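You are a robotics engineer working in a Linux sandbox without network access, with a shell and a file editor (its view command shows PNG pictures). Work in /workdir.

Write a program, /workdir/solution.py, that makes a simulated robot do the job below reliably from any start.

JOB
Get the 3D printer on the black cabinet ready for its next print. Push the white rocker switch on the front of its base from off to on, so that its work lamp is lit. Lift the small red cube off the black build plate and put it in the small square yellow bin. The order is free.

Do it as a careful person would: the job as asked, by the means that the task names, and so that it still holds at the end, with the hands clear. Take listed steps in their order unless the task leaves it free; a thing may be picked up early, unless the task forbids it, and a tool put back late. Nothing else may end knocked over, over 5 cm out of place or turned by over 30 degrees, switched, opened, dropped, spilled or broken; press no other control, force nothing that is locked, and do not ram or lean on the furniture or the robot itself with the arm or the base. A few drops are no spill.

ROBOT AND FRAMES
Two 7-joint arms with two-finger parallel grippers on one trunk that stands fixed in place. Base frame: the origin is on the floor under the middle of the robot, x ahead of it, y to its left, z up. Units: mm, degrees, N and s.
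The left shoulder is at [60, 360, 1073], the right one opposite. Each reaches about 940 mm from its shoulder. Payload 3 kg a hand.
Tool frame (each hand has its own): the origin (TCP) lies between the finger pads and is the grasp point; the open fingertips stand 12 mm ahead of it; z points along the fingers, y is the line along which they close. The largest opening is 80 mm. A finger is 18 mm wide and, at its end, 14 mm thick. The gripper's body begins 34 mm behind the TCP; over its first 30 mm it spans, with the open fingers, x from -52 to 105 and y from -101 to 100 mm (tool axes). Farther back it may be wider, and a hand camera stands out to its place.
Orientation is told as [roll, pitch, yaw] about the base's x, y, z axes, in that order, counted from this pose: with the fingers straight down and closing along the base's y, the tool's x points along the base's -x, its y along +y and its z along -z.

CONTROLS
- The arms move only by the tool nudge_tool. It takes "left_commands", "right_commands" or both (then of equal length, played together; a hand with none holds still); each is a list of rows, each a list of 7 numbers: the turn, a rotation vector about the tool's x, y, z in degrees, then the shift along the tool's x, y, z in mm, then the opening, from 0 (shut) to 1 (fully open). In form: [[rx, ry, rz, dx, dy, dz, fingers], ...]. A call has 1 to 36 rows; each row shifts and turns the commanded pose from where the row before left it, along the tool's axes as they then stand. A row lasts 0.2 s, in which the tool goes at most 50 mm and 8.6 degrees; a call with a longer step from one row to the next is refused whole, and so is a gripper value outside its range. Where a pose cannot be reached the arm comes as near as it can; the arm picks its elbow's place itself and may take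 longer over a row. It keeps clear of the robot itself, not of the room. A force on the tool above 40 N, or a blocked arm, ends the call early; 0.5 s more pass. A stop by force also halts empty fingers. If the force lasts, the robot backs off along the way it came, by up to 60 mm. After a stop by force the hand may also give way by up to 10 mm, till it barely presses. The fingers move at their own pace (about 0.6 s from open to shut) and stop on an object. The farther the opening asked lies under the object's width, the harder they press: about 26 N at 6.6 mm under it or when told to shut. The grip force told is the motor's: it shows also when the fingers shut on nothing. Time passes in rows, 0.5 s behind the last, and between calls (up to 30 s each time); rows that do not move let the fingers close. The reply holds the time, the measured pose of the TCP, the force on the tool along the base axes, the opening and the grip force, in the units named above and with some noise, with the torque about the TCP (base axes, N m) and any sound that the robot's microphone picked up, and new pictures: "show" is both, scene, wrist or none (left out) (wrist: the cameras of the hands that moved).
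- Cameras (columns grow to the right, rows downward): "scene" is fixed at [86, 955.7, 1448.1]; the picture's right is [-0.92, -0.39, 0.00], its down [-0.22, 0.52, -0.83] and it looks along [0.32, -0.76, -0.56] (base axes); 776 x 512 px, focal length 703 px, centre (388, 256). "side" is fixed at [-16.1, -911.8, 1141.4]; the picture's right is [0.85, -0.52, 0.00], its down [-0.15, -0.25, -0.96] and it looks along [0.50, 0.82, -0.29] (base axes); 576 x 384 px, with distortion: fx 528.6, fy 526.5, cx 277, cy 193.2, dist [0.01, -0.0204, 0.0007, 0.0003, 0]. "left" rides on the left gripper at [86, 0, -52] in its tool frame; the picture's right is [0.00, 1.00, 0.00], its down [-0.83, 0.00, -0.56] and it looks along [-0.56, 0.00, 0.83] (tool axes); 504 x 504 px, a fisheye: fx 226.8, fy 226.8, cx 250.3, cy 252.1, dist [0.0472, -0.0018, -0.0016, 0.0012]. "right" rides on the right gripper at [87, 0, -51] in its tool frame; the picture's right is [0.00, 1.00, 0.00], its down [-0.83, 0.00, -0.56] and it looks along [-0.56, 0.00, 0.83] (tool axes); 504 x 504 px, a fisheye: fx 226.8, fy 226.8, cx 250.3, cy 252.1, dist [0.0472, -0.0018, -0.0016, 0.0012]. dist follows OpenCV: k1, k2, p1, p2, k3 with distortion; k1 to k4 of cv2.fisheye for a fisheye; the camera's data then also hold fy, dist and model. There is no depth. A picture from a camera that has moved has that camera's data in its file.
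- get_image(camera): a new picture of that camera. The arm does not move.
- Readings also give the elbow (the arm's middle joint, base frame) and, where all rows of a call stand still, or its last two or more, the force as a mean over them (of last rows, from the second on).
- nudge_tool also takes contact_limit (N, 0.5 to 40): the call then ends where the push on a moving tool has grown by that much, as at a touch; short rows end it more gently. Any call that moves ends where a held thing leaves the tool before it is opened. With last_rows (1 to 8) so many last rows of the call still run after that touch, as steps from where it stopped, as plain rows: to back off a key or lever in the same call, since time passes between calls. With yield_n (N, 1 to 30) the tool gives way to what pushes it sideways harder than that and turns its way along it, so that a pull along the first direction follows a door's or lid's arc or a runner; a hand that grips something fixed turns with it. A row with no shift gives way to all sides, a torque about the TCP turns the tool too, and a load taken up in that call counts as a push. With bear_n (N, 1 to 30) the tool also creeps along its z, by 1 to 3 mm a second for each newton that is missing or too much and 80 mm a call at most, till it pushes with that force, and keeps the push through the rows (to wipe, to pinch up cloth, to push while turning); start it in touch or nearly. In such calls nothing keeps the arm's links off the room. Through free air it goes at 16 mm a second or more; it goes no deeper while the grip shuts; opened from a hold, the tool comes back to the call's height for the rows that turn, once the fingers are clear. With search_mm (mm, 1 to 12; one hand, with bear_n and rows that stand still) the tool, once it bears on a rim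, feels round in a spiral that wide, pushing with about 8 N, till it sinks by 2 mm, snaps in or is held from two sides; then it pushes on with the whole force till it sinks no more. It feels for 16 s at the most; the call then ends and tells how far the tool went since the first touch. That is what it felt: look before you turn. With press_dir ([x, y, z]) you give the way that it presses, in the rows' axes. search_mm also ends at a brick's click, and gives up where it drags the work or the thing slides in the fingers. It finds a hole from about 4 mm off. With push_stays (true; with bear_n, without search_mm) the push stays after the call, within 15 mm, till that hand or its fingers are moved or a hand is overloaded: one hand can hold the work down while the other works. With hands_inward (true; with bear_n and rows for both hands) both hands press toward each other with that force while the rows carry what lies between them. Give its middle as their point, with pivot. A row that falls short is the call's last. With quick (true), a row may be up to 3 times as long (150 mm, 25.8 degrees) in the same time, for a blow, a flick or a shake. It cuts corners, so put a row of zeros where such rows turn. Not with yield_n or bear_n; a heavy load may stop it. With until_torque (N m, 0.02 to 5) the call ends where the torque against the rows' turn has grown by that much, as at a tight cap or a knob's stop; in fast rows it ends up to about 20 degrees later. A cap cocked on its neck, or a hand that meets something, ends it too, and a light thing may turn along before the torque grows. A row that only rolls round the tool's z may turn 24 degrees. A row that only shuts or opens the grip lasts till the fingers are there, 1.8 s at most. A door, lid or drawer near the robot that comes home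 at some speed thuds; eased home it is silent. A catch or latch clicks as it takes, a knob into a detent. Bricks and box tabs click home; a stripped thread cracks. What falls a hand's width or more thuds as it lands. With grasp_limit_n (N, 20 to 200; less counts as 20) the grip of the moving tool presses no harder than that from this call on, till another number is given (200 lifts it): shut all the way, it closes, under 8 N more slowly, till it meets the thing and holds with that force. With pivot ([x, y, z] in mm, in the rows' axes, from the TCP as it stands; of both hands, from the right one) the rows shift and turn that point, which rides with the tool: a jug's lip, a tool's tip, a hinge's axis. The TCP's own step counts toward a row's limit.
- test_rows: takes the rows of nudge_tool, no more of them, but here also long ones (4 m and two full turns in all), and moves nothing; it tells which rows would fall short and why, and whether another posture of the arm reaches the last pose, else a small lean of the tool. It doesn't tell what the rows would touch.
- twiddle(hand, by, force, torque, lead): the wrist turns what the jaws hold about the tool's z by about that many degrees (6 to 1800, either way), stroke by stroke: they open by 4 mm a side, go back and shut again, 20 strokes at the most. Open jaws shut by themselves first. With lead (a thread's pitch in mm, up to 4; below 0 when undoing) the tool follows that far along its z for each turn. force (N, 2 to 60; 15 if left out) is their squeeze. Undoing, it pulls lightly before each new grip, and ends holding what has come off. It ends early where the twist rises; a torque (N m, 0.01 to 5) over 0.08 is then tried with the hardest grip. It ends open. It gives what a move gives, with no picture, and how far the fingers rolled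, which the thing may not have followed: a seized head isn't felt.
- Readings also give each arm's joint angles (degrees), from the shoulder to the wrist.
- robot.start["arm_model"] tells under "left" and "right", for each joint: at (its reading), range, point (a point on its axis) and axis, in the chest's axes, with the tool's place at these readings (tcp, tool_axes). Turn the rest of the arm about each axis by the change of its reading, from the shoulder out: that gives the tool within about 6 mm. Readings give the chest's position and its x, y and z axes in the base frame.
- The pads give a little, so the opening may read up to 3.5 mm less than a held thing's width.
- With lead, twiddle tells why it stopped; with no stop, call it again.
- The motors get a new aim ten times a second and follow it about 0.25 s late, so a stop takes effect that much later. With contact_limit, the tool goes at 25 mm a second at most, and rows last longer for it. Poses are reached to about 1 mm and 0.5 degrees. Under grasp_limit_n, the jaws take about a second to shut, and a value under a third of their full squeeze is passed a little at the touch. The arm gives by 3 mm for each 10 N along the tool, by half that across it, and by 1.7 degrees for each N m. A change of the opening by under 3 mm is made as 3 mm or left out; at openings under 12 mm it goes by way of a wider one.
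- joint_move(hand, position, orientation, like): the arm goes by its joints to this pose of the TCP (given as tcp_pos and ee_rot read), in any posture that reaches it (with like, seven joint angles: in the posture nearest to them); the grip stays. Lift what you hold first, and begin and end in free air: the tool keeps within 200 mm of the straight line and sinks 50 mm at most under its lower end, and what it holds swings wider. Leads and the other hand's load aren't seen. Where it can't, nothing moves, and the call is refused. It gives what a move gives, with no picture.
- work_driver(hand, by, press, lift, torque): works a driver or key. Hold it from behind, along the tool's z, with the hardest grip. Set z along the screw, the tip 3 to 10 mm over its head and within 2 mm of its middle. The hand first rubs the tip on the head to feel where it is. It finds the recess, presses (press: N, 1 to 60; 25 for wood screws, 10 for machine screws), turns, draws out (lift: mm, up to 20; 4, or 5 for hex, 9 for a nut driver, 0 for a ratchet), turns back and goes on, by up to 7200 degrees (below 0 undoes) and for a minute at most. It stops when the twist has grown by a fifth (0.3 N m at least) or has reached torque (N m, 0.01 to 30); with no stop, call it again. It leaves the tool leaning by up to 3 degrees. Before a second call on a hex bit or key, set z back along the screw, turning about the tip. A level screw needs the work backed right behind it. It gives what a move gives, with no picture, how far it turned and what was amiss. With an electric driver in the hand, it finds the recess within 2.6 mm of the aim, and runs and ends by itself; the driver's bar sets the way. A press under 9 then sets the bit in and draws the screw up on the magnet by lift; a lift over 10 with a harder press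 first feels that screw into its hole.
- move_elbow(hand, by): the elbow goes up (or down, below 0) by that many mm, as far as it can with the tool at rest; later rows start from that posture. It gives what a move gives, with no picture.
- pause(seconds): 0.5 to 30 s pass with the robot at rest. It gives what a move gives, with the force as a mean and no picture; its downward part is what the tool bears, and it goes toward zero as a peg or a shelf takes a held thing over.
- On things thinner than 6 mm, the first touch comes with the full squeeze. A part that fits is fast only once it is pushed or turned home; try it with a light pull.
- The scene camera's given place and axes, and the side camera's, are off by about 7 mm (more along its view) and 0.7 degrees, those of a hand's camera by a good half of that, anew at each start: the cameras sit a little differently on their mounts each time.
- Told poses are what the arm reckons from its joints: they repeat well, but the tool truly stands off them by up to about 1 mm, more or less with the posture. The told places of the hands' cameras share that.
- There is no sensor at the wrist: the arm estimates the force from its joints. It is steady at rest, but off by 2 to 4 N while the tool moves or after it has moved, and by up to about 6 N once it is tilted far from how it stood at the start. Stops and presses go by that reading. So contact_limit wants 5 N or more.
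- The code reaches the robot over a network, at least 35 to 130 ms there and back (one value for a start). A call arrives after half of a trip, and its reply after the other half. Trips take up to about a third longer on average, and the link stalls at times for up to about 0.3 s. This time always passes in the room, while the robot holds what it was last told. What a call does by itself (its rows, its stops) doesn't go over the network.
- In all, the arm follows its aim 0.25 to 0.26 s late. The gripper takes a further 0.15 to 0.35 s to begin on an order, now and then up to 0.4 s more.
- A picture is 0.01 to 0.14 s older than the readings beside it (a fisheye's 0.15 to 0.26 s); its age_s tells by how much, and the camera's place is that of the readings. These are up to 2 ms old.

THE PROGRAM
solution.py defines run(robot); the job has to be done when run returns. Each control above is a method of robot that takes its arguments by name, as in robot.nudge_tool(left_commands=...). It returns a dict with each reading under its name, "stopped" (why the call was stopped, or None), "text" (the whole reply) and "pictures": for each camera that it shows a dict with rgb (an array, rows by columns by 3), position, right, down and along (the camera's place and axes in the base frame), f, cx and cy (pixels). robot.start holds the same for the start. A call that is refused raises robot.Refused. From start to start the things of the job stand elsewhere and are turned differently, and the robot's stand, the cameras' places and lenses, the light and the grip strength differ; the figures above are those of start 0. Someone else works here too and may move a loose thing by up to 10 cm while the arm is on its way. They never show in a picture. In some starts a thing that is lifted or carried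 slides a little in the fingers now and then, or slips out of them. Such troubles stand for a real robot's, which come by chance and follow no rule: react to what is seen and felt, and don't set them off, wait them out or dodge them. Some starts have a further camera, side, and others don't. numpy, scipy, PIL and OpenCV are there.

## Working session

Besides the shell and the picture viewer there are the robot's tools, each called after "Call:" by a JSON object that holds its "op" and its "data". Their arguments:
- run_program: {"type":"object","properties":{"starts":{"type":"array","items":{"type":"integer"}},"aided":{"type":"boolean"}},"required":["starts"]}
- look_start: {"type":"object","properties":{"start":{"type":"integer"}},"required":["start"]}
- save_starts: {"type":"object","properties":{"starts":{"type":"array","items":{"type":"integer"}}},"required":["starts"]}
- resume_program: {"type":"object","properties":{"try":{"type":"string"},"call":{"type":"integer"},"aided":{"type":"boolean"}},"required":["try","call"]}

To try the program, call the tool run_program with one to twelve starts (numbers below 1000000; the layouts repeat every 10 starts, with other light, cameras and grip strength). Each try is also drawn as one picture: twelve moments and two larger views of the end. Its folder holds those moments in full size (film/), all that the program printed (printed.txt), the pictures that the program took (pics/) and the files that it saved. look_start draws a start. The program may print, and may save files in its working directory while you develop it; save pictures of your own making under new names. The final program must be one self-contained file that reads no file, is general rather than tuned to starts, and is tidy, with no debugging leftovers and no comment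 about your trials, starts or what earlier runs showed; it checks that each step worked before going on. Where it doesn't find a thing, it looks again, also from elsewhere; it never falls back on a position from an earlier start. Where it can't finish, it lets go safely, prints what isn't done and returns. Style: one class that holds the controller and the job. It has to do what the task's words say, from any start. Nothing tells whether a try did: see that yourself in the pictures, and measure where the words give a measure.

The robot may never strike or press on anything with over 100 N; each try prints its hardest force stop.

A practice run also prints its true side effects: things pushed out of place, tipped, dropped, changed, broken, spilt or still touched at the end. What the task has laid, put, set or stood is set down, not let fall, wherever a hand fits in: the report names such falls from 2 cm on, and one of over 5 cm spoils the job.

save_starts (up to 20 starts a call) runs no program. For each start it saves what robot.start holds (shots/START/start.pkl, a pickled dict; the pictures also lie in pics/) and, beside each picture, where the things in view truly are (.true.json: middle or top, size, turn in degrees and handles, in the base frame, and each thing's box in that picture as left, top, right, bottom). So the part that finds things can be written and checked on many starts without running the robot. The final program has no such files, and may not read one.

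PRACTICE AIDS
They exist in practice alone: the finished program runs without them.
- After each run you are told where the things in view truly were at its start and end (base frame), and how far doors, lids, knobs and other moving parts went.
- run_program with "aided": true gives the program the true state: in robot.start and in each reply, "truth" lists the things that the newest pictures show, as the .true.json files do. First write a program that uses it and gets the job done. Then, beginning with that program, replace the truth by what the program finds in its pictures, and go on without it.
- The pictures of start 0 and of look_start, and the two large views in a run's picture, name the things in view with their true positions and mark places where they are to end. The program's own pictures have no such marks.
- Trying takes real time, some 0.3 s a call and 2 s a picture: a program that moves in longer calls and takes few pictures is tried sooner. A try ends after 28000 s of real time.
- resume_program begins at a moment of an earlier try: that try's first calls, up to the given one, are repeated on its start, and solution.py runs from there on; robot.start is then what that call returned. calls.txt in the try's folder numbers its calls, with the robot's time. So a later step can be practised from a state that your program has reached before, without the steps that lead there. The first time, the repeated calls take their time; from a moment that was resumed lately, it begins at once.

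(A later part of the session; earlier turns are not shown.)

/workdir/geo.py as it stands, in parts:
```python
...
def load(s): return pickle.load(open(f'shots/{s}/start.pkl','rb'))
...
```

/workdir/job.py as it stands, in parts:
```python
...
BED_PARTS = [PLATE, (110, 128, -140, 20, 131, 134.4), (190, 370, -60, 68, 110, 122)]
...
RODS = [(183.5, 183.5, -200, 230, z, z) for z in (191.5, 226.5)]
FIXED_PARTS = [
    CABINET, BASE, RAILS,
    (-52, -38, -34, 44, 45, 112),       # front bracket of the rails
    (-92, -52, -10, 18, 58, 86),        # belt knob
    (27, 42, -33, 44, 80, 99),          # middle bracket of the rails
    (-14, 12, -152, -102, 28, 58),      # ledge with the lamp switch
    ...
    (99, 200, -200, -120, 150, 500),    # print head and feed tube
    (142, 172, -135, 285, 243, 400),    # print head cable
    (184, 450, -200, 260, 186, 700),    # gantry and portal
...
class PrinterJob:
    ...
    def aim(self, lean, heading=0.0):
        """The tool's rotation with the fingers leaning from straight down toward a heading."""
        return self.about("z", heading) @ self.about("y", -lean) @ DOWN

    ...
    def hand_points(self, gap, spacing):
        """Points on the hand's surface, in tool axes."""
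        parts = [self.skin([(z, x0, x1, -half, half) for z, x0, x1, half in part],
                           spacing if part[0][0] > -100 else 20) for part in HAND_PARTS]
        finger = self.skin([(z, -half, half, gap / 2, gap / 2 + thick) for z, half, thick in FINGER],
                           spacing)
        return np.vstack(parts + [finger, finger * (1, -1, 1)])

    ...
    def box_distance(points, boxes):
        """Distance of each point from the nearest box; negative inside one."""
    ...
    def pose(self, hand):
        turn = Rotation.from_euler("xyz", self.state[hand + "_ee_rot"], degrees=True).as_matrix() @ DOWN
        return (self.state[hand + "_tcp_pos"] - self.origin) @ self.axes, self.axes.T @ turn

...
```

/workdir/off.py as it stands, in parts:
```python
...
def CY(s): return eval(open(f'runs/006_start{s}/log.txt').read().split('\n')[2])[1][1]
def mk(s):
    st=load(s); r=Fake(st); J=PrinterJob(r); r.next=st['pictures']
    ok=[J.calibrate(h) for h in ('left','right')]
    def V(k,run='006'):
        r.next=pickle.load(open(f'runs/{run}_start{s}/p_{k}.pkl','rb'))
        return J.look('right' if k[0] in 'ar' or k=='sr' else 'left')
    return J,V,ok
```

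```bash
cd /workdir && cat job.py | sed -n 331,800p
```

```text
            counts = np.minimum((high - low) // 8 + 1 + (high > low), (3, 6, 3)).astype(int)
            grid = list(itertools.product(*map(np.linspace, low, high, counts)))
            points += grid
            colours += [colour] * len(grid)
        return np.array(points), np.array(colours)

    def calibrate(self, hand):
        """Find where the camera sits, by the edges between the open fingers and their dark pads."""
        self.mount_error[hand] = np.zeros(3)
        view, (position, turn) = self.look(hand), self.pose(hand)
        y = self.state[hand + "_finger_gap"] / 2 + 8.5
        side = np.linspace((9, y, -3), (9, y, 9), 10)
        back = np.linspace((-6, y, -4.5), (8, y, -4.5), 10)
        light = np.vstack([side + (0, 0.7, 0), back + (0, 0.5, -0.5)])
        dark = np.vstack([side - (0, 0.7, 0), back - (0, 0.5, -0.5)])
        light, dark = (position + np.vstack([p, p * (1, -1, 1)]) @ turn.T for p in (light, dark))

        def contrast(errors):
            shifts = (errors @ view["axes"])[:, None]
            step = (self.tones(view, self.project(view, light - shifts))
                    - self.tones(view, self.project(view, dark - shifts)))
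            step = step.reshape(len(errors), 4, -1, 3).mean(2)
            return (np.sqrt(np.maximum(step[:, ::2].mean(2), 0)).sum(1)
                    + np.sqrt(np.abs(step[:, 1::2]).mean(2)).sum(1))

        self.mount_error[hand], score = self.search(contrast, np.zeros(3), (12, 12, 20), 20000)
        return score > 2.6

    def find_printer(self):
        """Survey the room with both hands and take the printer's frame as the working frame."""
        points, colours = self.patch_points(PRINTER_LOOK)
        for x, y, z, lean in ((490, 200, 980, 15), (450, 260, 1060, 25), (430, 180, 1000, 0)):
            for hand, side in (("right", -1), ("left", 1)):
                self.move(hand, [(np.array([x, side * y, z], float), self.aim(lean))])
            if not all([self.calibrate(hand) for hand in self.gap]):
                continue
            views = [self.look(hand) for hand in self.gap]

            def score(spots):
                model = self.placed(points, spots)
                return np.mean([self.likeness(view, model, colours) for view in views], axis=0)

            rough, _ = self.search(score, (600, 0, 600, 0), (200, 300, 120, 35), 20000)
            spot, likeness = self.search(score, rough, (25, 25, 25, 6))
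            if likeness > 0.7:
                self.origin, self.axes = spot[:3], self.about("z", spot[3])
                return
        raise RuntimeError("the printer was not found")

    def fit_rocker(self, views, span):
        """Fit the rocker's face with its O and I: its slope, and its offset from PIVOT."""
        x, y = (grid.ravel() for grid in np.meshgrid(np.arange(-9, 9.5, 0.75), np.arange(-9, 9.1, 0.75)))
        x, y = (values[(np.abs(y) < 6) | (x < 0)] for values in (x, y))
        ring = np.hypot(x + 4.25, y) - 2.35
        bar = np.hypot(np.maximum(np.abs(x - 5.5) - 2.45, 0), y)
        ink = np.exp(-ring ** 2) + np.exp(-bar ** 2)
        grey = 20 + 200 * (1 - 0.4 * ink) / (1 + np.exp(2.5 * (np.abs(y) - 6.85)))
        colours = np.repeat(grey[:, None], 3, axis=1)
        marks = np.abs(y) < 5
        fits = []
        for slope in (ROCKER_OFF, ROCKER_ON):
            face = PIVOT + np.column_stack([x, y, np.full_like(x, 7)]) @ self.about("y", slope).T

            def score(offsets):
                model = face + offsets[:, None]
                return np.mean([self.likeness(view, model[:, part], colours[part])
                                for view in views for part in (marks, slice(None))], axis=0)

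            fits.append((*self.search(score, np.zeros(3), (span,) * 3, 300 * span)[::-1], slope))
        likeness, offset, slope = max(fits, key=lambda fit: fit[0])
        if likeness < 0.7:
            raise RuntimeError("the lamp switch was not recognised")
        return slope, offset

    def outlines(self, view, thing):
        """The blobs of a thing's colour: the rays of each one's outline, and its area in pixels."""
        rgb = cv2.resize(view["rgb"], None, fx=2, fy=2, interpolation=cv2.INTER_CUBIC)
        hue, saturation, value = cv2.split(cv2.cvtColor(rgb.astype(np.float32) / 255, cv2.COLOR_RGB2HSV))
        hue = (hue + 180) % 360 - 180
        coloured = (hue > thing["hue"][0]) & (hue < thing["hue"][1]) & (saturation > thing["saturation"])
        chroma = saturation * value * coloured
        mask = (chroma > 0.1) & (chroma > 0.35 * cv2.dilate(chroma, np.ones((9, 9))))
        mask = cv2.morphologyEx(mask.astype(np.uint8), cv2.MORPH_OPEN, np.ones((3, 3)))
        blobs = []
        for contour in cv2.findContours(mask, cv2.RETR_EXTERNAL, cv2.CHAIN_APPROX_NONE)[0]:
            area = cv2.contourArea(contour) / 4
            if area > 30:
                picked = contour[np.linspace(0, len(contour) - 1, 60).astype(int), 0]
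                blobs.append((self.rays(view, picked / 2 - 0.25), area))
        return blobs

    def misfit(self, view, rays, thing, spots):
        """How far, in pixels, an outline lies from the thing's own outline at each spot."""
        corners = self.placed(CORNERS * thing["size"], spots) - view["position"]
        planes = np.cross(corners[:, EDGES[:, 0]], corners[:, EDGES[:, 1]])
        planes *= -np.sign(planes @ corners.mean(1)[:, :, None]) / np.linalg.norm(planes, axis=2)[..., None]
        bounding = (planes @ corners.transpose(0, 2, 1)).max(2) < 1e-3
        outside = np.where(bounding[..., None], planes @ rays.T, -1).max(1) * view["f"]
        return np.expm1(np.log1p(np.abs(outside)).mean(1))

    def coverage(self, view, area, thing, spot):
        """A blob's area as a share of what the thing would cover at a spot."""
        corners = self.project(view, self.placed(CORNERS * thing["size"], spot)[0])
        return area / cv2.contourArea(cv2.convexHull(corners.astype(np.float32)))

    def blob_at(self, view, thing, spot, within):
        """The largest blob of the thing's colour that is seen within so many mm of a spot, or None."""
        near = []
        for rays, area in self.outlines(view, thing):
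            middle = rays.mean(0) / np.linalg.norm(rays.mean(0))
            if np.linalg.norm(np.cross(middle, spot[:3] - view["position"])) < within:
                near.append((rays, area))
        return max(near, key=lambda blob: blob[1], default=None)

    def fit(self, sightings, thing, guess, span):
        """The spot near a guess that best fits some (view, rays, area) sightings, and its misfit."""
        spot, score = self.search(
            lambda spots: -np.mean([self.misfit(view, rays, thing, spots) for view, rays, _ in sightings], 0),
            guess, span, 3000)
        return spot, -score

    def still_there(self, thing, spot, within):
        """Whether a new picture shows the thing within so many mm of a spot."""
        view = self.look("left")
        blob = self.blob_at(view, thing, spot, 40)
        if blob is None:
            return False
        now, _ = self.fit([(view, *blob)], thing, spot, (40, 40, 0, 20))
        return np.linalg.norm(now[:3] - spot[:3]) < within

    def supports(self, thing):
        """The boxes on which a thing may stand."""
        if thing is BIN:
            return [CABINET]
        return [self.bed_parts(self.bed)[0], RAILS, BASE, CABINET]

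    def candidates(self, view, thing):
        """Spots at which one picture may show the thing, the likeliest first."""
        found = []
        for (rays, area), support in itertools.product(self.outlines(view, thing), self.supports(thing)):
            middle, height = rays.mean(0), support[5] + thing["size"][2] / 2
            reach = (height - view["position"][2]) / middle[2]
            spot = np.append(view["position"] + middle * reach, 0)
            if (reach > 0 and self.box_distance(spot[:3], support) < thing["size"][2]
                    and 0.45 < self.coverage(view, area, thing, spot) < 2.2
                    and self.room(np.linspace(view["position"], spot[:3], 100)).min() > -5):
                spot, misfit = self.fit([(view, rays, area)], thing, spot, (25, 15, 1, 50))
                if misfit < 2.5:
                    found.append((misfit, spot))
        return [spot for _, spot in sorted(found, key=lambda item: item[0])]

    def view_of(self, target, asides):
        """Bring the left camera to where it has a free sight of a target, and look."""
        points = self.hand_points(FULL_GAP, 10)
        for distance, slant, aside in itertools.product((190, 240, 300), (20, 0, 40, 55, 65, 74, 81), asides):
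            turn = self.aim(np.clip(slant - 18, -10, 53))
            eye = target + self.about("y", -slant) @ (0, aside, distance)
            pose = (eye - turn @ CAMERA, turn)
            if (self.room(np.linspace(eye, target + 12 * UP, 60)[:-4]).min() > 8
                    and self.clearance([pose], points) > 12 and self.travel("left", pose)):
                return self.look("left")
        return None

    def measure(self, thing, guess):
        """The thing's spot from two close views around a guess, or None if it isn't there."""
        sightings = []
        for asides in ((60, 85, 35), (-20, 0, -45)):
            view = self.view_of(guess[:3], asides)
            blob = view and self.blob_at(view, thing, guess, 40)
            if not blob:
                return None
            sightings.append((view, *blob))
        spot, misfit = self.fit(sightings, thing, guess, (35, 25, 15, 50))
        if misfit > 2 or not all(0.6 < self.coverage(view, area, thing, spot) < 1.5
                                 for view, _, area in sightings):
            return None
        for support in self.supports(thing):
            if abs(self.box_distance(spot[:3], support) - thing["size"][2] / 2) < 4:
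                spot[2] = support[5] + thing["size"][2] / 2
                return (spot + self.fit(sightings, thing, spot, (8, 8, 0, 10))[0]) / 2
        return spot

    def find(self, thing):
        """Look for a loose thing, first from here and then from one lookout after another."""
        for lookout in [None] + LOOKOUTS:
            if lookout and not self.travel("left", (np.array(lookout[0], float), self.aim(*lookout[1:]))):
                continue
            for guess in self.candidates(self.look("left"), thing)[:2]:
                spot = self.measure(thing, guess)
                if spot is not None:
                    self.seen[thing["name"]] = spot
                    return spot
        raise RuntimeError(f"the {thing['name']} was not found")

    def measure_bed(self):
        """Measure how far the bed is drawn out, by the label on the plate's tab."""
        points, colours = self.patch_points(LABEL_LOOK)
        for y, z in ((20, 290), (60, 340)):
            if self.travel("left", (np.array([min(90 - self.bed, 60), y, z]), self.aim(15))):
                view = self.look("left")
                shift, likeness = self.search(
                    lambda shifts: self.likeness(view, points + shifts[:, None], colours),
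                    (-self.bed, 0, 0), (150, 8, 0), 4000)
                if likeness > 0.7:
                    self.bed = -shift[0]
                    return
        raise RuntimeError("the build plate was not found")

    # ------------------------------------------------------------- lamp switch

    def rocker_views(self, offsets):
        views = []
        for offset in offsets:
            self.move("right", [(PIVOT + offset, self.aim(-8))])
            views.append(self.look("right"))
        return views

    def switch_lamp_on(self):
        """Press the rocker's raised far end until it is seen to lie the other way."""
        turn = self.aim(-8)
        left, right, close = (-5, 60, 75), (-5, -45, 75), (-5, 0, 58)
        self.set_gap("right", 0.0)
        if not self.travel("right", (PIVOT + (-10, 0, 100), turn)):
            raise RuntimeError("there is no clear way to the lamp switch")
        slope, offset = self.fit_rocker(self.rocker_views((right, left, close)), 15)
        self.origin = self.origin + self.axes @ offset
        for x, limit in ((-3.5, 14), (-3.5, 24), (-5, 30), (-2, 30)):
            if slope == ROCKER_ON:
                break
            self.move("right", [(PIVOT + (x - 1.5, 0, 40), turn)], 10)
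            self.move("right", [(PIVOT + (x - 1, 0, 27), turn)], 4)
            self.feel("right", (PIVOT + (x + 0.5, 0, 12), turn), 1.5, limit)
            self.move("right", [(PIVOT + (x - 1.5, 0, 40), turn)], 8)
            slope, _ = self.fit_rocker(self.rocker_views((close,)), 3)
        return slope == ROCKER_ON

    # -------------------------------------------------------------------- bed

    def slide_bed(self, goal):
        """Slide the bed along its rails with the shut fingertips pressed on the plate."""
        turn = self.aim(35)
        for _ in range(4):
            self.measure_bed()
            if abs(self.bed - goal) < 5:
                return
            cube = self.seen["cube"]
            y = next(y for y in (50, 100, 0) if abs(cube[1] - y) > 45)
            touch = np.array([PLATE[0] + 20 - self.bed, y, PLATE[5] + 15])
            self.set_gap("left", 0.0)
            if not self.travel("left", (touch + 12 * UP, turn), [(touch + (self.bed - goal, 0, 0), turn)]):
                raise RuntimeError("there is no clear way to the build plate")
            if self.feel("left", (touch - 6 * UP, turn), 2.0, 6):
                start = self.pose("left")[0]
                rows = self.rows("left", [(start + (self.bed - goal) * INWARD, turn)], 8.0, 3.0)
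                self.play("left", [[0] * 7] * 4 + rows, bear_n=22, press_dir=(-UP @ turn).tolist())
                self.bed -= self.pose("left")[0][0] - start[0]
            self.move("left", [(self.pose("left")[0] + (-15, 0, 30), turn)], 8)
        raise RuntimeError("the bed does not slide as it should")

    # -------------------------------------------------------------------- cube

    def grasps(self, cube, bed):
        """Clear grasps of the cube, the best first: each the TCP's pose."""
        points = self.hand_points(GRASP_GAP, 4)
        square = (cube[3] + 45) % 90 - 45
        headings = [square, square - np.clip(square, -12, 12), square - 90, square + 90]
        for heading, (lean, behind, above) in itertools.product(headings, GRASPS):
            turn = self.aim(lean, heading)
            position = cube[:3] + self.about("z", heading) @ (-behind, 0, above)
            if abs(heading) < 110 and all(
                    self.clearance([(position - back * turn[:, 2], turn)], points, bed) > room
                    for back, room in ((0, 2.5), (15, 2.5), (30, 4), (45, 6))):
                yield position, turn

    def pick(self, cube):
        """Take the cube; where the hand doesn't fit in, draw the bed out instead."""
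        self.set_gap("left", GRASP_GAP)
        for position, turn in itertools.islice(self.grasps(cube, self.bed), 6):
            standoff = (position - 45 * turn[:, 2], turn)
            if self.travel("left", standoff, [(position, turn)]):
                break
        else:
            return self.bring_out(cube)
        if not self.still_there(CUBE, cube, 9):
            raise RuntimeError("the cube is no longer where it was")
        if self.feel("left", (position, turn), 4.0, 8):
            self.move("left", [(self.pose("left")[0] - 1.5 * turn[:, 2], turn)])
        if np.linalg.norm(self.pose("left")[0] - position) < 7:
            self.set_gap("left", 0.0)
            self.held = (self.placed(CORNERS * CUBE["size"], cube)[0] - self.pose("left")[0]) @ turn
        if not self.holding():
            self.set_gap("left", GRASP_GAP)
        self.move("left", [(standoff[0] - 15 * turn[:, 2], turn)], 6)
        return None

    def bring_out(self, cube):
        """Slide the bed to where the cube can be grasped with room to spare."""
        rides = self.box_distance(cube[:3], self.bed_parts(self.bed)[0]) < CUBE["size"][2] * 0.7
        beds = np.arange(self.bed + 25, BED_TRAVEL, 20) if rides else [self.bed_home]
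        for bed in beds:
            if any(self.grasps(cube + (rides * (self.bed - bed), 0, 0, 0), bed)) and abs(bed - self.bed) > 5:
                return self.slide_bed(min(bed + 40, BED_TRAVEL) if rides else bed)
        raise RuntimeError("the hand does not fit in beside the cube")

    def settings(self, spot):
        """Clear poses that stand the held cube on a spot, the best first."""
        points = self.hand_points(self.state["left_finger_gap"] + 8, 5)
        found = []
        for lean, heading in itertools.product((0, 10, 20, 28, 35), range(-100, 50, 10)):
            turn = self.aim(lean, heading)
            corners = self.held @ turn.T
            position = spot - (*corners.mean(0)[:2], corners[:, 2].min())
            room = min(self.clearance([(position + lift * UP, turn)], points) for lift in (0, 30, 70))
            drop = corners[:, 2].mean() - corners[:, 2].min() - CUBE["size"][2] / 2
            if room > 2:
                found.append((min(room, 10) - drop - abs(heading + 40) / 30, position, turn))
        return [(position, turn) for _, position, turn in sorted(found, key=lambda item: -item[0])]

    def lower(self, position, turn):
        """Lower the held cube until it rests, which should be at about this pose."""
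        for limit in (6, 9):
            self.feel("left", (position - 12 * UP, turn), 3.0, limit)
            if self.pose("left")[0][2] < position[2] + 8:
                return True
        return False

    def let_go(self):
        position, turn = self.pose("left")
        self.set_gap("left", self.state["left_finger_gap"] + 9)
        self.move("left", [(position + 70 * UP, turn)], 8)

    def place(self):
        """Stand the held cube on the bin's floor, watching that the bin stays where it is."""
        spot = self.seen["bin"]
        for position, turn in self.settings(np.array([spot[0], spot[1], BIN_WALL]))[:8]:
            if self.travel("left", (position + 55 * UP, turn), [(position, turn)]):
                break
        else:
            raise RuntimeError("the hand does not fit in over the bin")
        if self.still_there(BIN, spot, 9):
            if self.lower(position, turn) and self.holding() and self.still_there(BIN, spot, 22):
                return self.let_go()
            self.move("left", [(position + 55 * UP, turn)], 8)
        self.find(BIN)
        return None

    def in_bin(self, cube):
        inside = (cube[:3] - self.seen["bin"][:3]) @ self.about("z", self.seen["bin"][3])
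        return bool(np.all(np.abs(inside) < BIN["size"] / 2 - (8, 8, 0)))

    def move_cube(self):
        """One round of looking, picking and placing; tell whether the cube was seen in the bin."""
        if not self.holding():
            self.set_gap("left", FULL_GAP)
            self.find(BIN)
            cube = self.find(CUBE)
            if self.in_bin(cube):
                return True
            self.pick(cube)
        if self.holding():
            self.place()
        return False

    def put_down(self):
        """Stand a cube that is still held on the printer's base."""
        if self.holding():
            for position, turn in self.settings(np.array([40.0, 120.0, BASE[5]])):
                if self.travel("left", (position + 30 * UP, turn)) and self.lower(position, turn):
                    self.let_go()
                    break
        return not self.holding()

    def restore_bed(self):
        if self.bed > self.bed_home + 7:
            self.slide_bed(self.bed_home + 2)
        return True

    # --------------------------------------------------------------------- job

    def withdraw(self, hand):
        side = 1 if hand == "left" else -1
        rest = (np.array([400.0, side * 330.0, 1000.0]) - self.origin) @ self.axes
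        return self.travel(hand, (rest, self.axes.T @ DOWN))

    def attempt(self, step, times, *arguments):
        """Repeat a step until it tells of success."""
        for _ in range(times):
            try:
                if step(*arguments):
                    return True
            except (RuntimeError, self.robot.Refused) as trouble:
                print(f"{step.__name__}: {trouble}")
        return False

    def run(self):
        try:
            self.find_printer()
        except (RuntimeError, self.robot.Refused) as trouble:
            print(f"Not done: the lamp is not switched on and the cube is not in the bin ({trouble}).")
            return
        done = {"the lamp is not switched on": self.attempt(self.switch_lamp_on, 3)}
        self.attempt(self.withdraw, 2, "right")
        done["the cube is not in the bin"] = self.attempt(self.move_cube, 12)
        done["the cube is still held"] = self.attempt(self.put_down, 2)
        done["the bed is not slid back"] = self.attempt(self.restore_bed, 2)
        done["the hands are not clear"] = all([self.attempt(self.withdraw, 2, hand) for hand in self.gap])
        missing = [text for text, success in done.items() if not success]
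        print("Not done: " + "; ".join(missing) + "." if missing else "Done.")


def run(robot):
    PrinterJob(robot).run()
```

```bash
cd /workdir && cat off.py && cat t12.py && ls; ls runs v
```

```text
import importlib, time, pickle, numpy as np, cv2, sys
import job
from job import *
from geo import load
class Fake:
    def __init__(s,st): s.start=st; s.next=None
    def get_image(s,camera): return {'pictures':{camera:s.next if 'rgb' in s.next else s.next[camera]}}
def CY(s): return eval(open(f'runs/006_start{s}/log.txt').read().split('\n')[2])[1][1]
def mk(s):
    st=load(s); r=Fake(st); J=PrinterJob(r); r.next=st['pictures']
    ok=[J.calibrate(h) for h in ('left','right')]
    def V(k,run='006'):
        r.next=pickle.load(open(f'runs/{run}_start{s}/p_{k}.pkl','rb'))
        return J.look('right' if k[0] in 'ar' or k=='sr' else 'left')
    return J,V,ok
from off import *
np.set_printoptions(precision=1,suppress=True,linewidth=220)
for s in range(3,10):
    J,V,ok=mk(s);J.origin=np.array([576,CY(s),600.])
    L=open(f'runs/006_start{s}/log.txt').read().split('\n');e=eval(L[2]);b=np.array([*(np.array(e[3])-J.origin),(e[4]+45)%90-45]);cu=np.array([187,0,147,0.])
    o=[]
    for T,tr,k in ((BIN,b,'l5'),(BIN,b,'l6'),(BIN,b,'l7'),(CUBE,cu,'l2')):
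        v=V(k);sp,m=J.fit([(v,*J.blob_at(v,T,tr,40))],T,tr,(40,40,0,20));o.append(((sp-tr)[:2],round(float(m),1)))
    print(s,o,[len(J.candidates(V(k),CUBE)) for k in ('sl','l0','l1','l2','l8')],[len(J.candidates(V(k),BIN)) for k in ('sl','l0','l5','l8')])
J.seen={};J.bed=0
t=time.time()
for g in J.grasps(cu,0): print(g[0]-cu[:3],np.degrees(np.arcsin(g[1][0,2])).round())
pts=J.hand_points(48,4);print(len(pts),len(J.hand_points(80,10)),time.time()-t)
for lean,bh,ab in GRASPS:
    R=J.aim(lean);p=cu[:3]+(-bh,0,ab);print(lean,bh,ab,[round(J.clearance([(p-b*R[:,2],R)],pts),1) for b in (0,15,30,45,60)])
aided1.py
base_ctl.py
cal.py
data.py
geo.py
head.py
job.py
mont.py
off.py
ov.py
pics
rk.py
runs
shots
show.py
solution.py
start0
t1.py
t10.py
t11.py
t12.py
t2.py
t3.py
t4.py
t5.py
t6.py
t7.py
t8.py
t9.py
tab.py
v
runs:
002_start0
003_start10
004_start1
005_start1
006_start2
006_start3
006_start4
006_start5
006_start6
006_start7
006_start8
006_start9
007_start2
008_start2
009_start2
010_start2
011_start2
012_start2

v:
a.png
b.png
m_left.png
m_right.png
m_scene.png
m_side.png
off_2_left.npy
off_2_right.npy
off_3_left.npy
off_3_right.npy
off_4_left.npy
off_4_right.npy
off_5_left.npy
off_5_right.npy
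off_6_left.npy
off_6_right.npy
off_7_left.npy
off_7_right.npy
off_8_left.npy
off_8_right.npy
off_9_left.npy
off_9_right.npy
```

```bash
cd /workdir && cat > t13.py <<'E'
from off import *
np.set_printoptions(precision=1,suppress=True,linewidth=220)
J,V,ok=mk(3);J.origin=np.array([576,CY(3),600.])
cu=np.array([187,0,147,0.])
pts=J.hand_points(48,4)
for lean,bh,ab in [(53,11,8),(53,7,7),(50,11,8),(56,5,8)]:
    R=J.aim(lean);p=cu[:3]+(-bh,0,ab)
    for back in (0,15,30,45,60):
        P=p-back*R[:,2]+pts@R.T
        res=[]
        for b in list(FIXED_PARTS)+list(BED_PARTS):
            d=J.box_distance(P,b); i=d.argmin()
            if d[i]<7: res.append((tuple(b),round(d[i],1),pts[i].round(0).tolist(),P[i].round(0).tolist()))
        for b in RODS:
            d=J.box_distance(P,b)-6; i=d.argmin()
            if d[i]<7: res.append((b[4],round(d[i],1),pts[i].round(0).tolist(),P[i].round(0).tolist()))
        print(lean,bh,ab,back)
        for r in res: print('    ',*r)
E
python t13.py
```

```text
53 11 8 0
     (-45, 450, -24, 32, 80, 97) 6.1 [90.0, -22.0, -33.0] [95.0, -22.0, 103.0]
     (142, 172, -135, 285, 243, 400) -1.3 [-52.0, -21.0, -79.0] [144.0, -21.0, 244.0]
     (128, 426, -149, 149, 122, 134.4) 6.2 [9.0, 24.0, 12.0] [180.0, 24.0, 141.0]
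     226.5 6.5 [-52.0, -21.0, -45.0] [171.0, -21.0, 224.0]
53 11 8 15
     (142, 172, -135, 285, 243, 400) -1.1 [-52.0, -21.0, -64.0] [144.0, -21.0, 244.0]
53 11 8 30
     (142, 172, -135, 285, 243, 400) -1.0 [-52.0, -21.0, -49.0] [144.0, -21.0, 244.0]
53 11 8 45
     (142, 172, -135, 285, 243, 400) 6.6 [-52.0, -21.0, -45.0] [135.0, -21.0, 251.0]
53 11 8 60
53 7 7 0
     (-45, 450, -24, 32, 80, 97) 5.1 [90.0, -22.0, -33.0] [99.0, -22.0, 102.0]
     (142, 172, -135, 285, 243, 400) -2.6 [-52.0, -21.0, -83.0] [145.0, -21.0, 246.0]
     (128, 426, -149, 149, 122, 134.4) 5.2 [9.0, 24.0, 12.0] [184.0, 24.0, 140.0]
     226.5 3.0 [-52.0, -21.0, -45.0] [175.0, -21.0, 223.0]
53 7 7 15
     (142, 172, -135, 285, 243, 400) -2.4 [-52.0, -21.0, -68.0] [145.0, -21.0, 245.0]
53 7 7 30
     (142, 172, -135, 285, 243, 400) -2.3 [-52.0, -21.0, -53.0] [145.0, -21.0, 245.0]
53 7 7 45
     (142, 172, -135, 285, 243, 400) 2.6 [-52.0, -21.0, -45.0] [139.0, -21.0, 250.0]
53 7 7 60
50 11 8 0
     (142, 172, -135, 285, 243, 400) -3.7 [-52.0, -21.0, -83.0] [146.0, -21.0, 248.0]
     (128, 426, -149, 149, 122, 134.4) 6.0 [9.0, 24.0, 12.0] [179.0, 24.0, 140.0]
     226.5 3.0 [-52.0, -21.0, -45.0] [175.0, -21.0, 224.0]
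50 11 8 15
     (142, 172, -135, 285, 243, 400) -3.9 [-52.0, -21.0, -68.0] [146.0, -21.0, 248.0]
50 11 8 30
     (142, 172, -135, 285, 243, 400) -4.1 [-52.0, -21.0, -53.0] [146.0, -21.0, 248.0]
50 11 8 45
     (142, 172, -135, 285, 243, 400) 1.5 [-52.0, -21.0, -45.0] [140.0, -21.0, 253.0]
50 11 8 60
56 5 8 0
     (-45, 450, -24, 32, 80, 97) 2.0 [90.0, -22.0, -33.0] [104.0, -22.0, 99.0]
     (142, 172, -135, 285, 243, 400) -0.1 [-52.0, -21.0, -83.0] [142.0, -21.0, 245.0]
     (128, 426, -149, 149, 122, 134.4) 6.4 [9.0, 24.0, 12.0] [187.0, 24.0, 141.0]
     (110, 128, -140, 20, 131, 134.4) 6.6 [64.0, -22.0, -52.0] [103.0, -22.0, 131.0]
     226.5 4.2 [-52.0, -21.0, -45.0] [174.0, -21.0, 223.0]
56 5 8 15
     (142, 172, -135, 285, 243, 400) -0.3 [-52.0, -21.0, -68.0] [142.0, -21.0, 244.0]
56 5 8 30
     (142, 172, -135, 285, 243, 400) -0.6 [-52.0, -21.0, -53.0] [143.0, -21.0, 244.0]
56 5 8 45
     (142, 172, -135, 285, 243, 400) 5.5 [-52.0, -21.0, -45.0] [136.0, -21.0, 248.0]
56 5 8 60
```

View /workdir/start0/pics/000_scene.png

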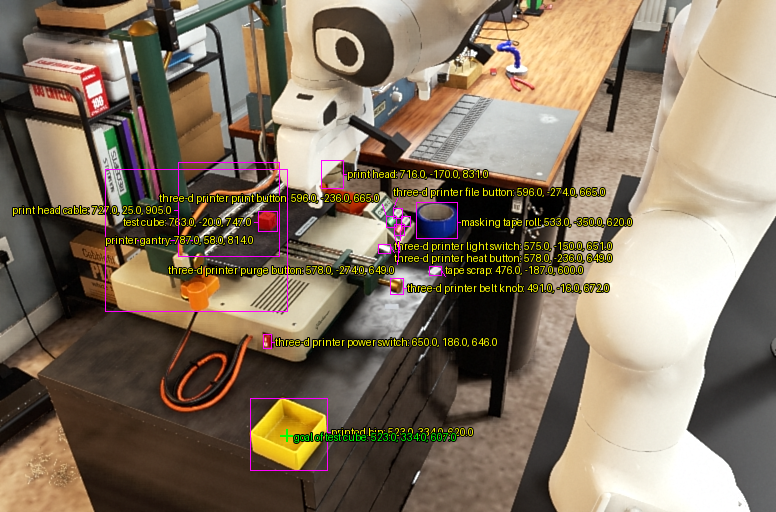

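View /workdir/start0/pics/000_side.png

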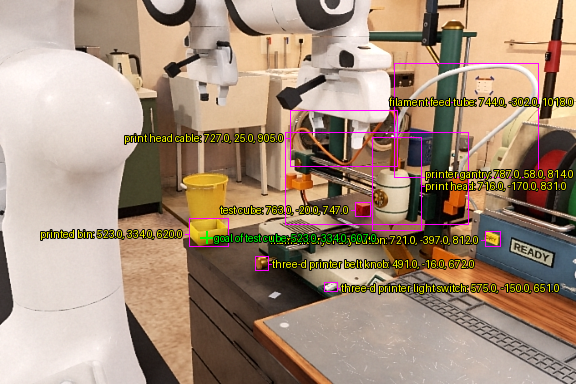

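```bash
cd /workdir && python - <<'E'
import json,glob
for s in range(0,20):
    f=glob.glob(f'shots/{s}/pics/*scene*.true.json')[0]
    d=json.load(open(f))
    if s==0: print(type(d), (d if isinstance(d,list) else d.get('things'))[0])
    for t in (d if isinstance(d,list) else d['things']):
        if 'cable' in t['name']: print(s,{k:v for k,v in t.items() if k not in('name','box')})
E
cat show.py; cat head.py | head -80
```

```text
<class 'dict'> {'name': 'three-d printer light switch', 'centre': [575.0, -150.0, 651.0], 'handles': [[575.0, -150.0, 655.0]], 'moves': 'turns', 'axis': [0.0, 1.0, 0.0], 'pivot': [576.0, -150.0, 648.0], 'now': -12.0, 'shut_open': [-12.0, 12.0], 'box': [378, 244, 390, 253]}
0 {'centre': [727.0, 25.0, 905.0], 'corners': [[726.0, -152.0, 953.0], [740.0, 253.0, 842.0], [739.0, 253.0, 855.0], [726.0, -152.0, 953.0]], 'top_z': 993.0}
1 {'centre': [727.0, 75.0, 905.0], 'corners': [[726.0, -102.0, 953.0], [740.0, 303.0, 842.0], [739.0, 303.0, 855.0], [726.0, -102.0, 953.0]], 'top_z': 993.0}
2 {'centre': [727.0, 75.0, 905.0], 'corners': [[726.0, -102.0, 953.0], [740.0, 303.0, 842.0], [739.0, 303.0, 855.0], [726.0, -102.0, 953.0]], 'top_z': 993.0}
3 {'centre': [727.0, -25.0, 905.0], 'corners': [[726.0, -202.0, 953.0], [740.0, 203.0, 842.0], [739.0, 203.0, 855.0], [726.0, -202.0, 953.0]], 'top_z': 993.0}
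3 {'centre': [729.0, 222.0, 607.0], 'size': [138.0, 72.0, 14.0], 'yaw': -86.0, 'tilt': 0, 'foot_top_z': [600.0, 614.0]}
4 {'centre': [727.0, -25.0, 905.0], 'corners': [[726.0, -202.0, 953.0], [740.0, 203.0, 842.0], [739.0, 203.0, 855.0], [726.0, -202.0, 953.0]], 'top_z': 993.0}
5 {'centre': [727.0, 25.0, 905.0], 'corners': [[726.0, -152.0, 953.0], [740.0, 253.0, 842.0], [739.0, 253.0, 855.0], [726.0, -152.0, 953.0]], 'top_z': 993.0}
6 {'centre': [727.0, -25.0, 905.0], 'corners': [[726.0, -202.0, 953.0], [740.0, 203.0, 842.0], [739.0, 203.0, 855.0], [726.0, -202.0, 953.0]], 'top_z': 993.0}
7 {'centre': [727.0, -25.0, 905.0], 'corners': [[726.0, -202.0, 953.0], [740.0, 203.0, 842.0], [739.0, 203.0, 855.0], [726.0, -202.0, 953.0]], 'top_z': 993.0}
8 {'centre': [727.0, 25.0, 905.0], 'corners': [[726.0, -152.0, 953.0], [740.0, 253.0, 842.0], [739.0, 253.0, 855.0], [726.0, -152.0, 953.0]], 'top_z': 993.0}
9 {'centre': [727.0, 25.0, 905.0], 'corners': [[726.0, -152.0, 953.0], [740.0, 253.0, 842.0], [739.0, 253.0, 855.0], [726.0, -152.0, 953.0]], 'top_z': 993.0}
10 {'centre': [727.0, 25.0, 905.0], 'corners': [[726.0, -152.0, 953.0], [740.0, 253.0, 842.0], [739.0, 253.0, 855.0], [726.0, -152.0, 953.0]], 'top_z': 993.0}
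11 {'centre': [727.0, 75.0, 905.0], 'corners': [[726.0, -102.0, 953.0], [740.0, 303.0, 842.0], [739.0, 303.0, 855.0], [726.0, -102.0, 953.0]], 'top_z': 993.0}
12 {'centre': [727.0, 75.0, 905.0], 'corners': [[726.0, -102.0, 953.0], [740.0, 303.0, 842.0], [739.0, 303.0, 855.0], [726.0, -102.0, 953.0]], 'top_z': 993.0}
13 {'centre': [727.0, -25.0, 905.0], 'corners': [[726.0, -202.0, 953.0], [740.0, 203.0, 842.0], [739.0, 203.0, 855.0], [726.0, -202.0, 953.0]], 'top_z': 993.0}
13 {'centre': [729.0, 222.0, 607.0], 'size': [138.0, 72.0, 14.0], 'yaw': -86.0, 'tilt': 0, 'foot_top_z': [600.0, 614.0]}
14 {'centre': [727.0, -25.0, 905.0], 'corners': [[726.0, -202.0, 953.0], [740.0, 203.0, 842.0], [739.0, 203.0, 855.0], [726.0, -202.0, 953.0]], 'top_z': 993.0}
15 {'centre': [727.0, 25.0, 905.0], 'corners': [[726.0, -152.0, 953.0], [740.0, 253.0, 842.0], [739.0, 253.0, 855.0], [726.0, -152.0, 953.0]], 'top_z': 993.0}
16 {'centre': [727.0, -25.0, 905.0], 'corners': [[726.0, -202.0, 953.0], [740.0, 203.0, 842.0], [739.0, 203.0, 855.0], [726.0, -202.0, 953.0]], 'top_z': 993.0}
17 {'centre': [727.0, -25.0, 905.0], 'corners': [[726.0, -202.0, 953.0], [740.0, 203.0, 842.0], [739.0, 203.0, 855.0], [726.0, -202.0, 953.0]], 'top_z': 993.0}
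18 {'centre': [727.0, 25.0, 905.0], 'corners': [[726.0, -152.0, 953.0], [740.0, 253.0, 842.0], [739.0, 253.0, 855.0], [726.0, -152.0, 953.0]], 'top_z': 993.0}
19 {'centre': [727.0, 25.0, 905.0], 'corners': [[726.0, -152.0, 953.0], [740.0, 253.0, 842.0], [739.0, 253.0, 855.0], [726.0, -152.0, 953.0]], 'top_z': 993.0}
import sys, pickle, numpy as np, cv2
def show(run,names,out,n=3,sc=1.3):
    ims=[]
    for k in names:
        im=pickle.load(open(f'{run}/p_{k}.pkl','rb'))['rgb'][:,:,::-1].copy()
        im=cv2.resize(im,None,fx=sc,fy=sc,interpolation=cv2.INTER_CUBIC); cv2.putText(im,k,(5,25),0,1,(0,255,0),2); ims.append(im)
    H=max(i.shape[0] for i in ims);W=max(i.shape[1] for i in ims)
    ims=[cv2.copyMakeBorder(i,0,H-i.shape[0],0,W-i.shape[1],0) for i in ims]
    while len(ims)%n: ims.append(np.zeros_like(ims[0]))
    cv2.imwrite(out,np.vstack([np.hstack(ims[i:i+n]) for i in range(0,len(ims),n)]))
if __name__=='__main__': show(sys.argv[1],sys.argv[2].split(','),sys.argv[3],int(sys.argv[4]) if len(sys.argv)>4 else 3,float(sys.argv[5]) if len(sys.argv)>5 else 1.3)
import numpy as np, cv2, pickle
from scipy.spatial.transform import Rotation as Rot
DOWN = np.diag([-1.0, 1.0, -1.0])
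def ori(tilt=0, yaw=0, roll=0):
    return Rot.from_euler('xyz', [roll, -tilt, yaw], degrees=True).as_matrix() @ DOWN
class C:
    def __init__(s, robot):
        s.r = robot; s.st = dict(robot.start); s.grip = {h: s.st[h+'_finger_gap']/80 for h in ('left','right')}; s.n=0; s.log=[]
    def pose(s, h):
        return np.array(s.st[h+'_tcp_pos'], float), Rot.from_euler('xyz', s.st[h+'_ee_rot'], degrees=True).as_matrix() @ DOWN
    def rows(s, h, way, step=35, turn=7, grip=None):
        p, R = s.pose(h); out = []
        if grip is not None: s.grip[h] = grip
        for q, Q in way:
            q = np.array(q, float); rv = Rot.from_matrix(R.T @ Q).as_rotvec(degrees=True)
            n = int(max(1, np.ceil(np.linalg.norm(q-p)/step), np.ceil(np.linalg.norm(rv)/turn)))
            d = Rot.from_rotvec(rv/n, degrees=True).as_matrix()
            for i in range(n):
                out.append([*map(float, rv/n), *map(float, R.T @ (q-p)/n), float(min(1,s.grip[h]))]); R = R @ d
            p = q
        return out
    def go(s, h, way, step=35, turn=7, grip=None, **kw):
        rows = s.rows(h, way, step, turn, grip)
        for i in range(0, len(rows), 36):
            r = s.r.nudge_tool(**{h+'_commands': rows[i:i+36]}, **kw); s.st.update(r)
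            if r['stopped']: break
        p, R = s.pose(h)
        s.log.append((h, np.round(way[-1][0]).tolist(), p.tolist(), s.st[h+"_finger_gap"], (r["stopped"] or "")[:90], [l for l in r["text"].split("\n") if not l.startswith(("left","right","chest","time","stopped"))]))
        return r
    def pic(s, cam, name=None):
        r = s.r.get_image(camera=cam); c = r['pictures'][cam]
        s.n += 1
        pickle.dump(c, open(f'p_{name or s.n}.pkl', 'wb')); return c
    def truth(s):
        return {t['name']: t for t in (s.r.start['truth']['things'] if isinstance(s.r.start['truth'], dict) else s.r.start['truth'])}
```

```bash
cd /workdir && sed -i 's/(142, 172, -135, 285, 243, 400),    # print head cable/(147, 168, -135, 285, 249, 400),    # print head cable/' job.py && python t13.py | head -30 && cat > tail.py <<'E'


# ---- development logging
def _trace():
    import functools
    np.set_printoptions(precision=1, suppress=True, linewidth=200)
    def short(v):
        if isinstance(v, dict): return v.get("name", "view")
        if isinstance(v, np.ndarray): return np.round(v, 1).tolist() if v.ndim == 1 else "R%d/%d" % (np.degrees(np.arccos(-v[2, 2])).round(), np.degrees(np.arctan2(-v[0, 1], v[1, 1])).round()) if v.shape == (3, 3) else "arr"
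        if isinstance(v, (list, tuple)): return [short(x) for x in v][:4]
        if isinstance(v, (float, np.floating)): return round(float(v), 2)
        return v
    def wrap(name):
        f = getattr(PrinterJob, name)
        @functools.wraps(f)
        def g(self, *a, **k):
            try:
                r = f(self, *a, **k)
            except Exception as e:
                LOG.write(f"[{self.state['time_s']:.0f}] {name}{short(a)} RAISED {e}\n"); LOG.flush(); raise
            extra = ""
            if name in ("feel", "set_gap", "lower"):
                h = a[0] if isinstance(a[0], str) else "left"
                extra = f" at {short(self.pose(h))} gap {self.state[h + '_finger_gap']} F {self.state[h + '_contact_force']}"
            if name in ("find_printer", "switch_lamp_on"): extra = f" origin {short(self.origin)} yaw {np.degrees(np.arctan2(self.axes[1, 0], self.axes[0, 0])):.2f}"
            if name in ("measure_bed", "slide_bed"): extra = f" bed {self.bed:.1f}"
            if name == "calibrate": extra = f" {short(self.mount_error[a[0]])}"
            if name in ("find", "measure") and r is not None: extra = f" base {short(self.origin + self.axes @ r[:3])}"
            if name == "fit": a = a[1:]
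            LOG.write(f"[{self.state['time_s']:.0f}] {name}{short(a)} -> {short(r)}{extra}\n"); LOG.flush()
            return r
        setattr(PrinterJob, name, g)
    for n in "calibrate find_printer fit_rocker switch_lamp_on find measure fit still_there travel feel set_gap pick bring_out slide_bed measure_bed place lower let_go move_cube put_down restore_bed withdraw candidates".split():
        wrap(n)
LOG = open("log.txt", "w")
_trace()
E
cat job.py tail.py > solution.py
```

```text
53 11 8 0
     (-45, 450, -24, 32, 80, 97) 6.1 [90.0, -22.0, -33.0] [95.0, -22.0, 103.0]
     (147, 168, -135, 285, 249, 400) 5.6 [-52.0, -21.0, -79.0] [144.0, -21.0, 244.0]
     (128, 426, -149, 149, 122, 134.4) 6.2 [9.0, 24.0, 12.0] [180.0, 24.0, 141.0]
     226.5 6.5 [-52.0, -21.0, -45.0] [171.0, -21.0, 224.0]
53 11 8 15
     (147, 168, -135, 285, 249, 400) 5.7 [-52.0, -21.0, -64.0] [144.0, -21.0, 244.0]
53 11 8 30
     (147, 168, -135, 285, 249, 400) 5.7 [-52.0, -21.0, -49.0] [144.0, -21.0, 244.0]
53 11 8 45
53 11 8 60
53 7 7 0
     (-45, 450, -24, 32, 80, 97) 5.1 [90.0, -22.0, -33.0] [99.0, -22.0, 102.0]
     (147, 168, -135, 285, 249, 400) 4.0 [-52.0, -21.0, -83.0] [145.0, -21.0, 246.0]
     (128, 426, -149, 149, 122, 134.4) 5.2 [9.0, 24.0, 12.0] [184.0, 24.0, 140.0]
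     226.5 3.0 [-52.0, -21.0, -45.0] [175.0, -21.0, 223.0]
53 7 7 15
     (147, 168, -135, 285, 249, 400) 4.1 [-52.0, -21.0, -68.0] [145.0, -21.0, 245.0]
53 7 7 30
     (147, 168, -135, 285, 249, 400) 4.1 [-52.0, -21.0, -53.0] [145.0, -21.0, 245.0]
53 7 7 45
53 7 7 60
50 11 8 0
     (147, 168, -135, 285, 249, 400) 1.5 [-52.0, -21.0, -83.0] [146.0, -21.0, 248.0]
     (128, 426, -149, 149, 122, 134.4) 6.0 [9.0, 24.0, 12.0] [179.0, 24.0, 140.0]
     226.5 3.0 [-52.0, -21.0, -45.0] [175.0, -21.0, 224.0]
50 11 8 15
     (147, 168, -135, 285, 249, 400) 1.4 [-52.0, -21.0, -68.0] [146.0, -21.0, 248.0]
50 11 8 30
     (147, 168, -135, 285, 249, 400) 1.4 [-52.0, -21.0, -53.0] [146.0, -21.0, 248.0]
```

Call:
{"op": "run_program", "data": {"starts": [3]}}

```text
start 3: the program ran to its end; ended at 164 s after 142 calls; force stops 1, the hardest at 40 N; side effects: none; picture: runs/013_start3/film.png
truly, at the start (base frame, mm): three-d printer light switch middle [575.0, -200.0, 651.0], turned to -12.0 degrees (shut -12.0, open 12.0); test cube middle [763.0, -70.0, 747.0], turned -90.0 degrees; printed bin middle [520.0, 284.0, 620.0], turned -6.0 degrees; print head cable middle [727.0, -25.0, 905.0]; printer gantry middle [787.0, 8.0, 814.0], slid to -0.0 (shut -16.0, open 240.0); filament feed tube middle [744.0, -352.0, 1018.0]; print head middle [716.0, -220.0, 831.0], slid to -0.0 (shut -14.0, open 280.0); three-d printer power switch middle [650.0, 136.0, 646.0], turned to 12.0 degrees (shut -12.0, open 12.0); black camera lead middle [734.0, 219.0, 642.0]; orange camera lead middle [733.0, 217.0, 634.0]; build plate middle [844.0, -70.0, 733.0], turned -90.0 degrees; three-d printer belt knob middle [491.0, -66.0, 672.0], turned to 135.0 degrees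 (shut 0.0, open 270.0); three-d printer print button middle [596.0, -286.0, 665.0], slid to -0.0 (shut 0.0, open 3.0); tied coil of cable middle [729.0, 222.0, 607.0], turned -86.0 degrees; print bed middle [857.0, -69.0, 725.0], slid to 0.0 (shut 0.0, open 270.0); filament dryer dry button middle [721.0, -447.0, 812.0], slid to -0.0 (shut 0.0, open 3.0)
truly, at the end (base frame, mm): three-d printer light switch middle [577.0, -200.0, 651.0], turned to 11.8 degrees (shut -12.0, open 12.0); test cube middle [519.0, 286.0, 616.0], turned -143.0 degrees; printed bin middle [520.0, 284.0, 620.0], turned -6.0 degrees; filament feed tube middle [744.0, -352.0, 1018.0]; soldering mat middle [455.0, -608.0, 763.0], turned -89.0 degrees; print head middle [716.0, -220.0, 831.0], slid to -0.0 (shut -14.0, open 280.0); magnetic hook middle [327.0, -480.0, 651.0], turned -90.0 degrees; three-d printer file button middle [596.0, -324.0, 665.0], slid to -0.0 (shut 0.0, open 3.0); filament dryer dry button middle [721.0, -447.0, 812.0], slid to -0.0 (shut 0.0, open 3.0); three-d printer print button middle [596.0, -286.0, 665.0], slid to -0.0 (shut 0.0, open 3.0); three-d printer purge button middle [578.0, -324.0, 649.0], slid to -0.0 (shut 0.0, open 3.0); three-d printer heat button middle [578.0, -286.0, 649.0], slid to -0.0 (shut 0.0, open 3.0); magnetic hook middle [363.0, -436.0, 621.0], turned -180.0 degrees; masking tape roll middle [533.0, -400.0, 620.0], turned 60.0 degrees; tape scrap middle [476.0, -237.0, 600.0], turned -15.0 degrees; magnetic hook middle [327.0, -468.0, 596.0], turned -90.0 degrees
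truly, parts that move: three-d printer light switch turns from -12 (shut) to 12 (open) degrees: -12 at the start, -12 to 11.8 on the way, 11.8 at the end; printer gantry slides from -16 (shut) to 240 (open) mm: -0 at the start, -0 to -0 on the way, -0 at the end; print head slides from -14 (shut) to 280 (open) mm: -0 at the start, -0 to -0 on the way, -0 at the end; three-d printer power switch turns from -12 (shut) to 12 (open) degrees: 12 at the start, 12 to 12 on the way, 12 at the end; three-d printer belt knob turns from 0 (shut) to 270 (open) degrees: 135 at the start, 135 to 135 on the way, 135 at the end; three-d printer print button slides from 0 (shut) to 3 (open) mm: -0 at the start, -0 to -0 on the way, -0 at the end; print bed slides from 0 (shut) to 270 (open) mm: 0 at the start, 0 to 59.3 on the way, 0.1 at the end; filament dryer dry button slides from 0 (shut) to 3 (open) mm: -0 at the start, -0 to -0 on the way, -0 at the end
move_cube: the cube is no longer where it was
move_cube: the left hand fell short of its goal
Done.
```

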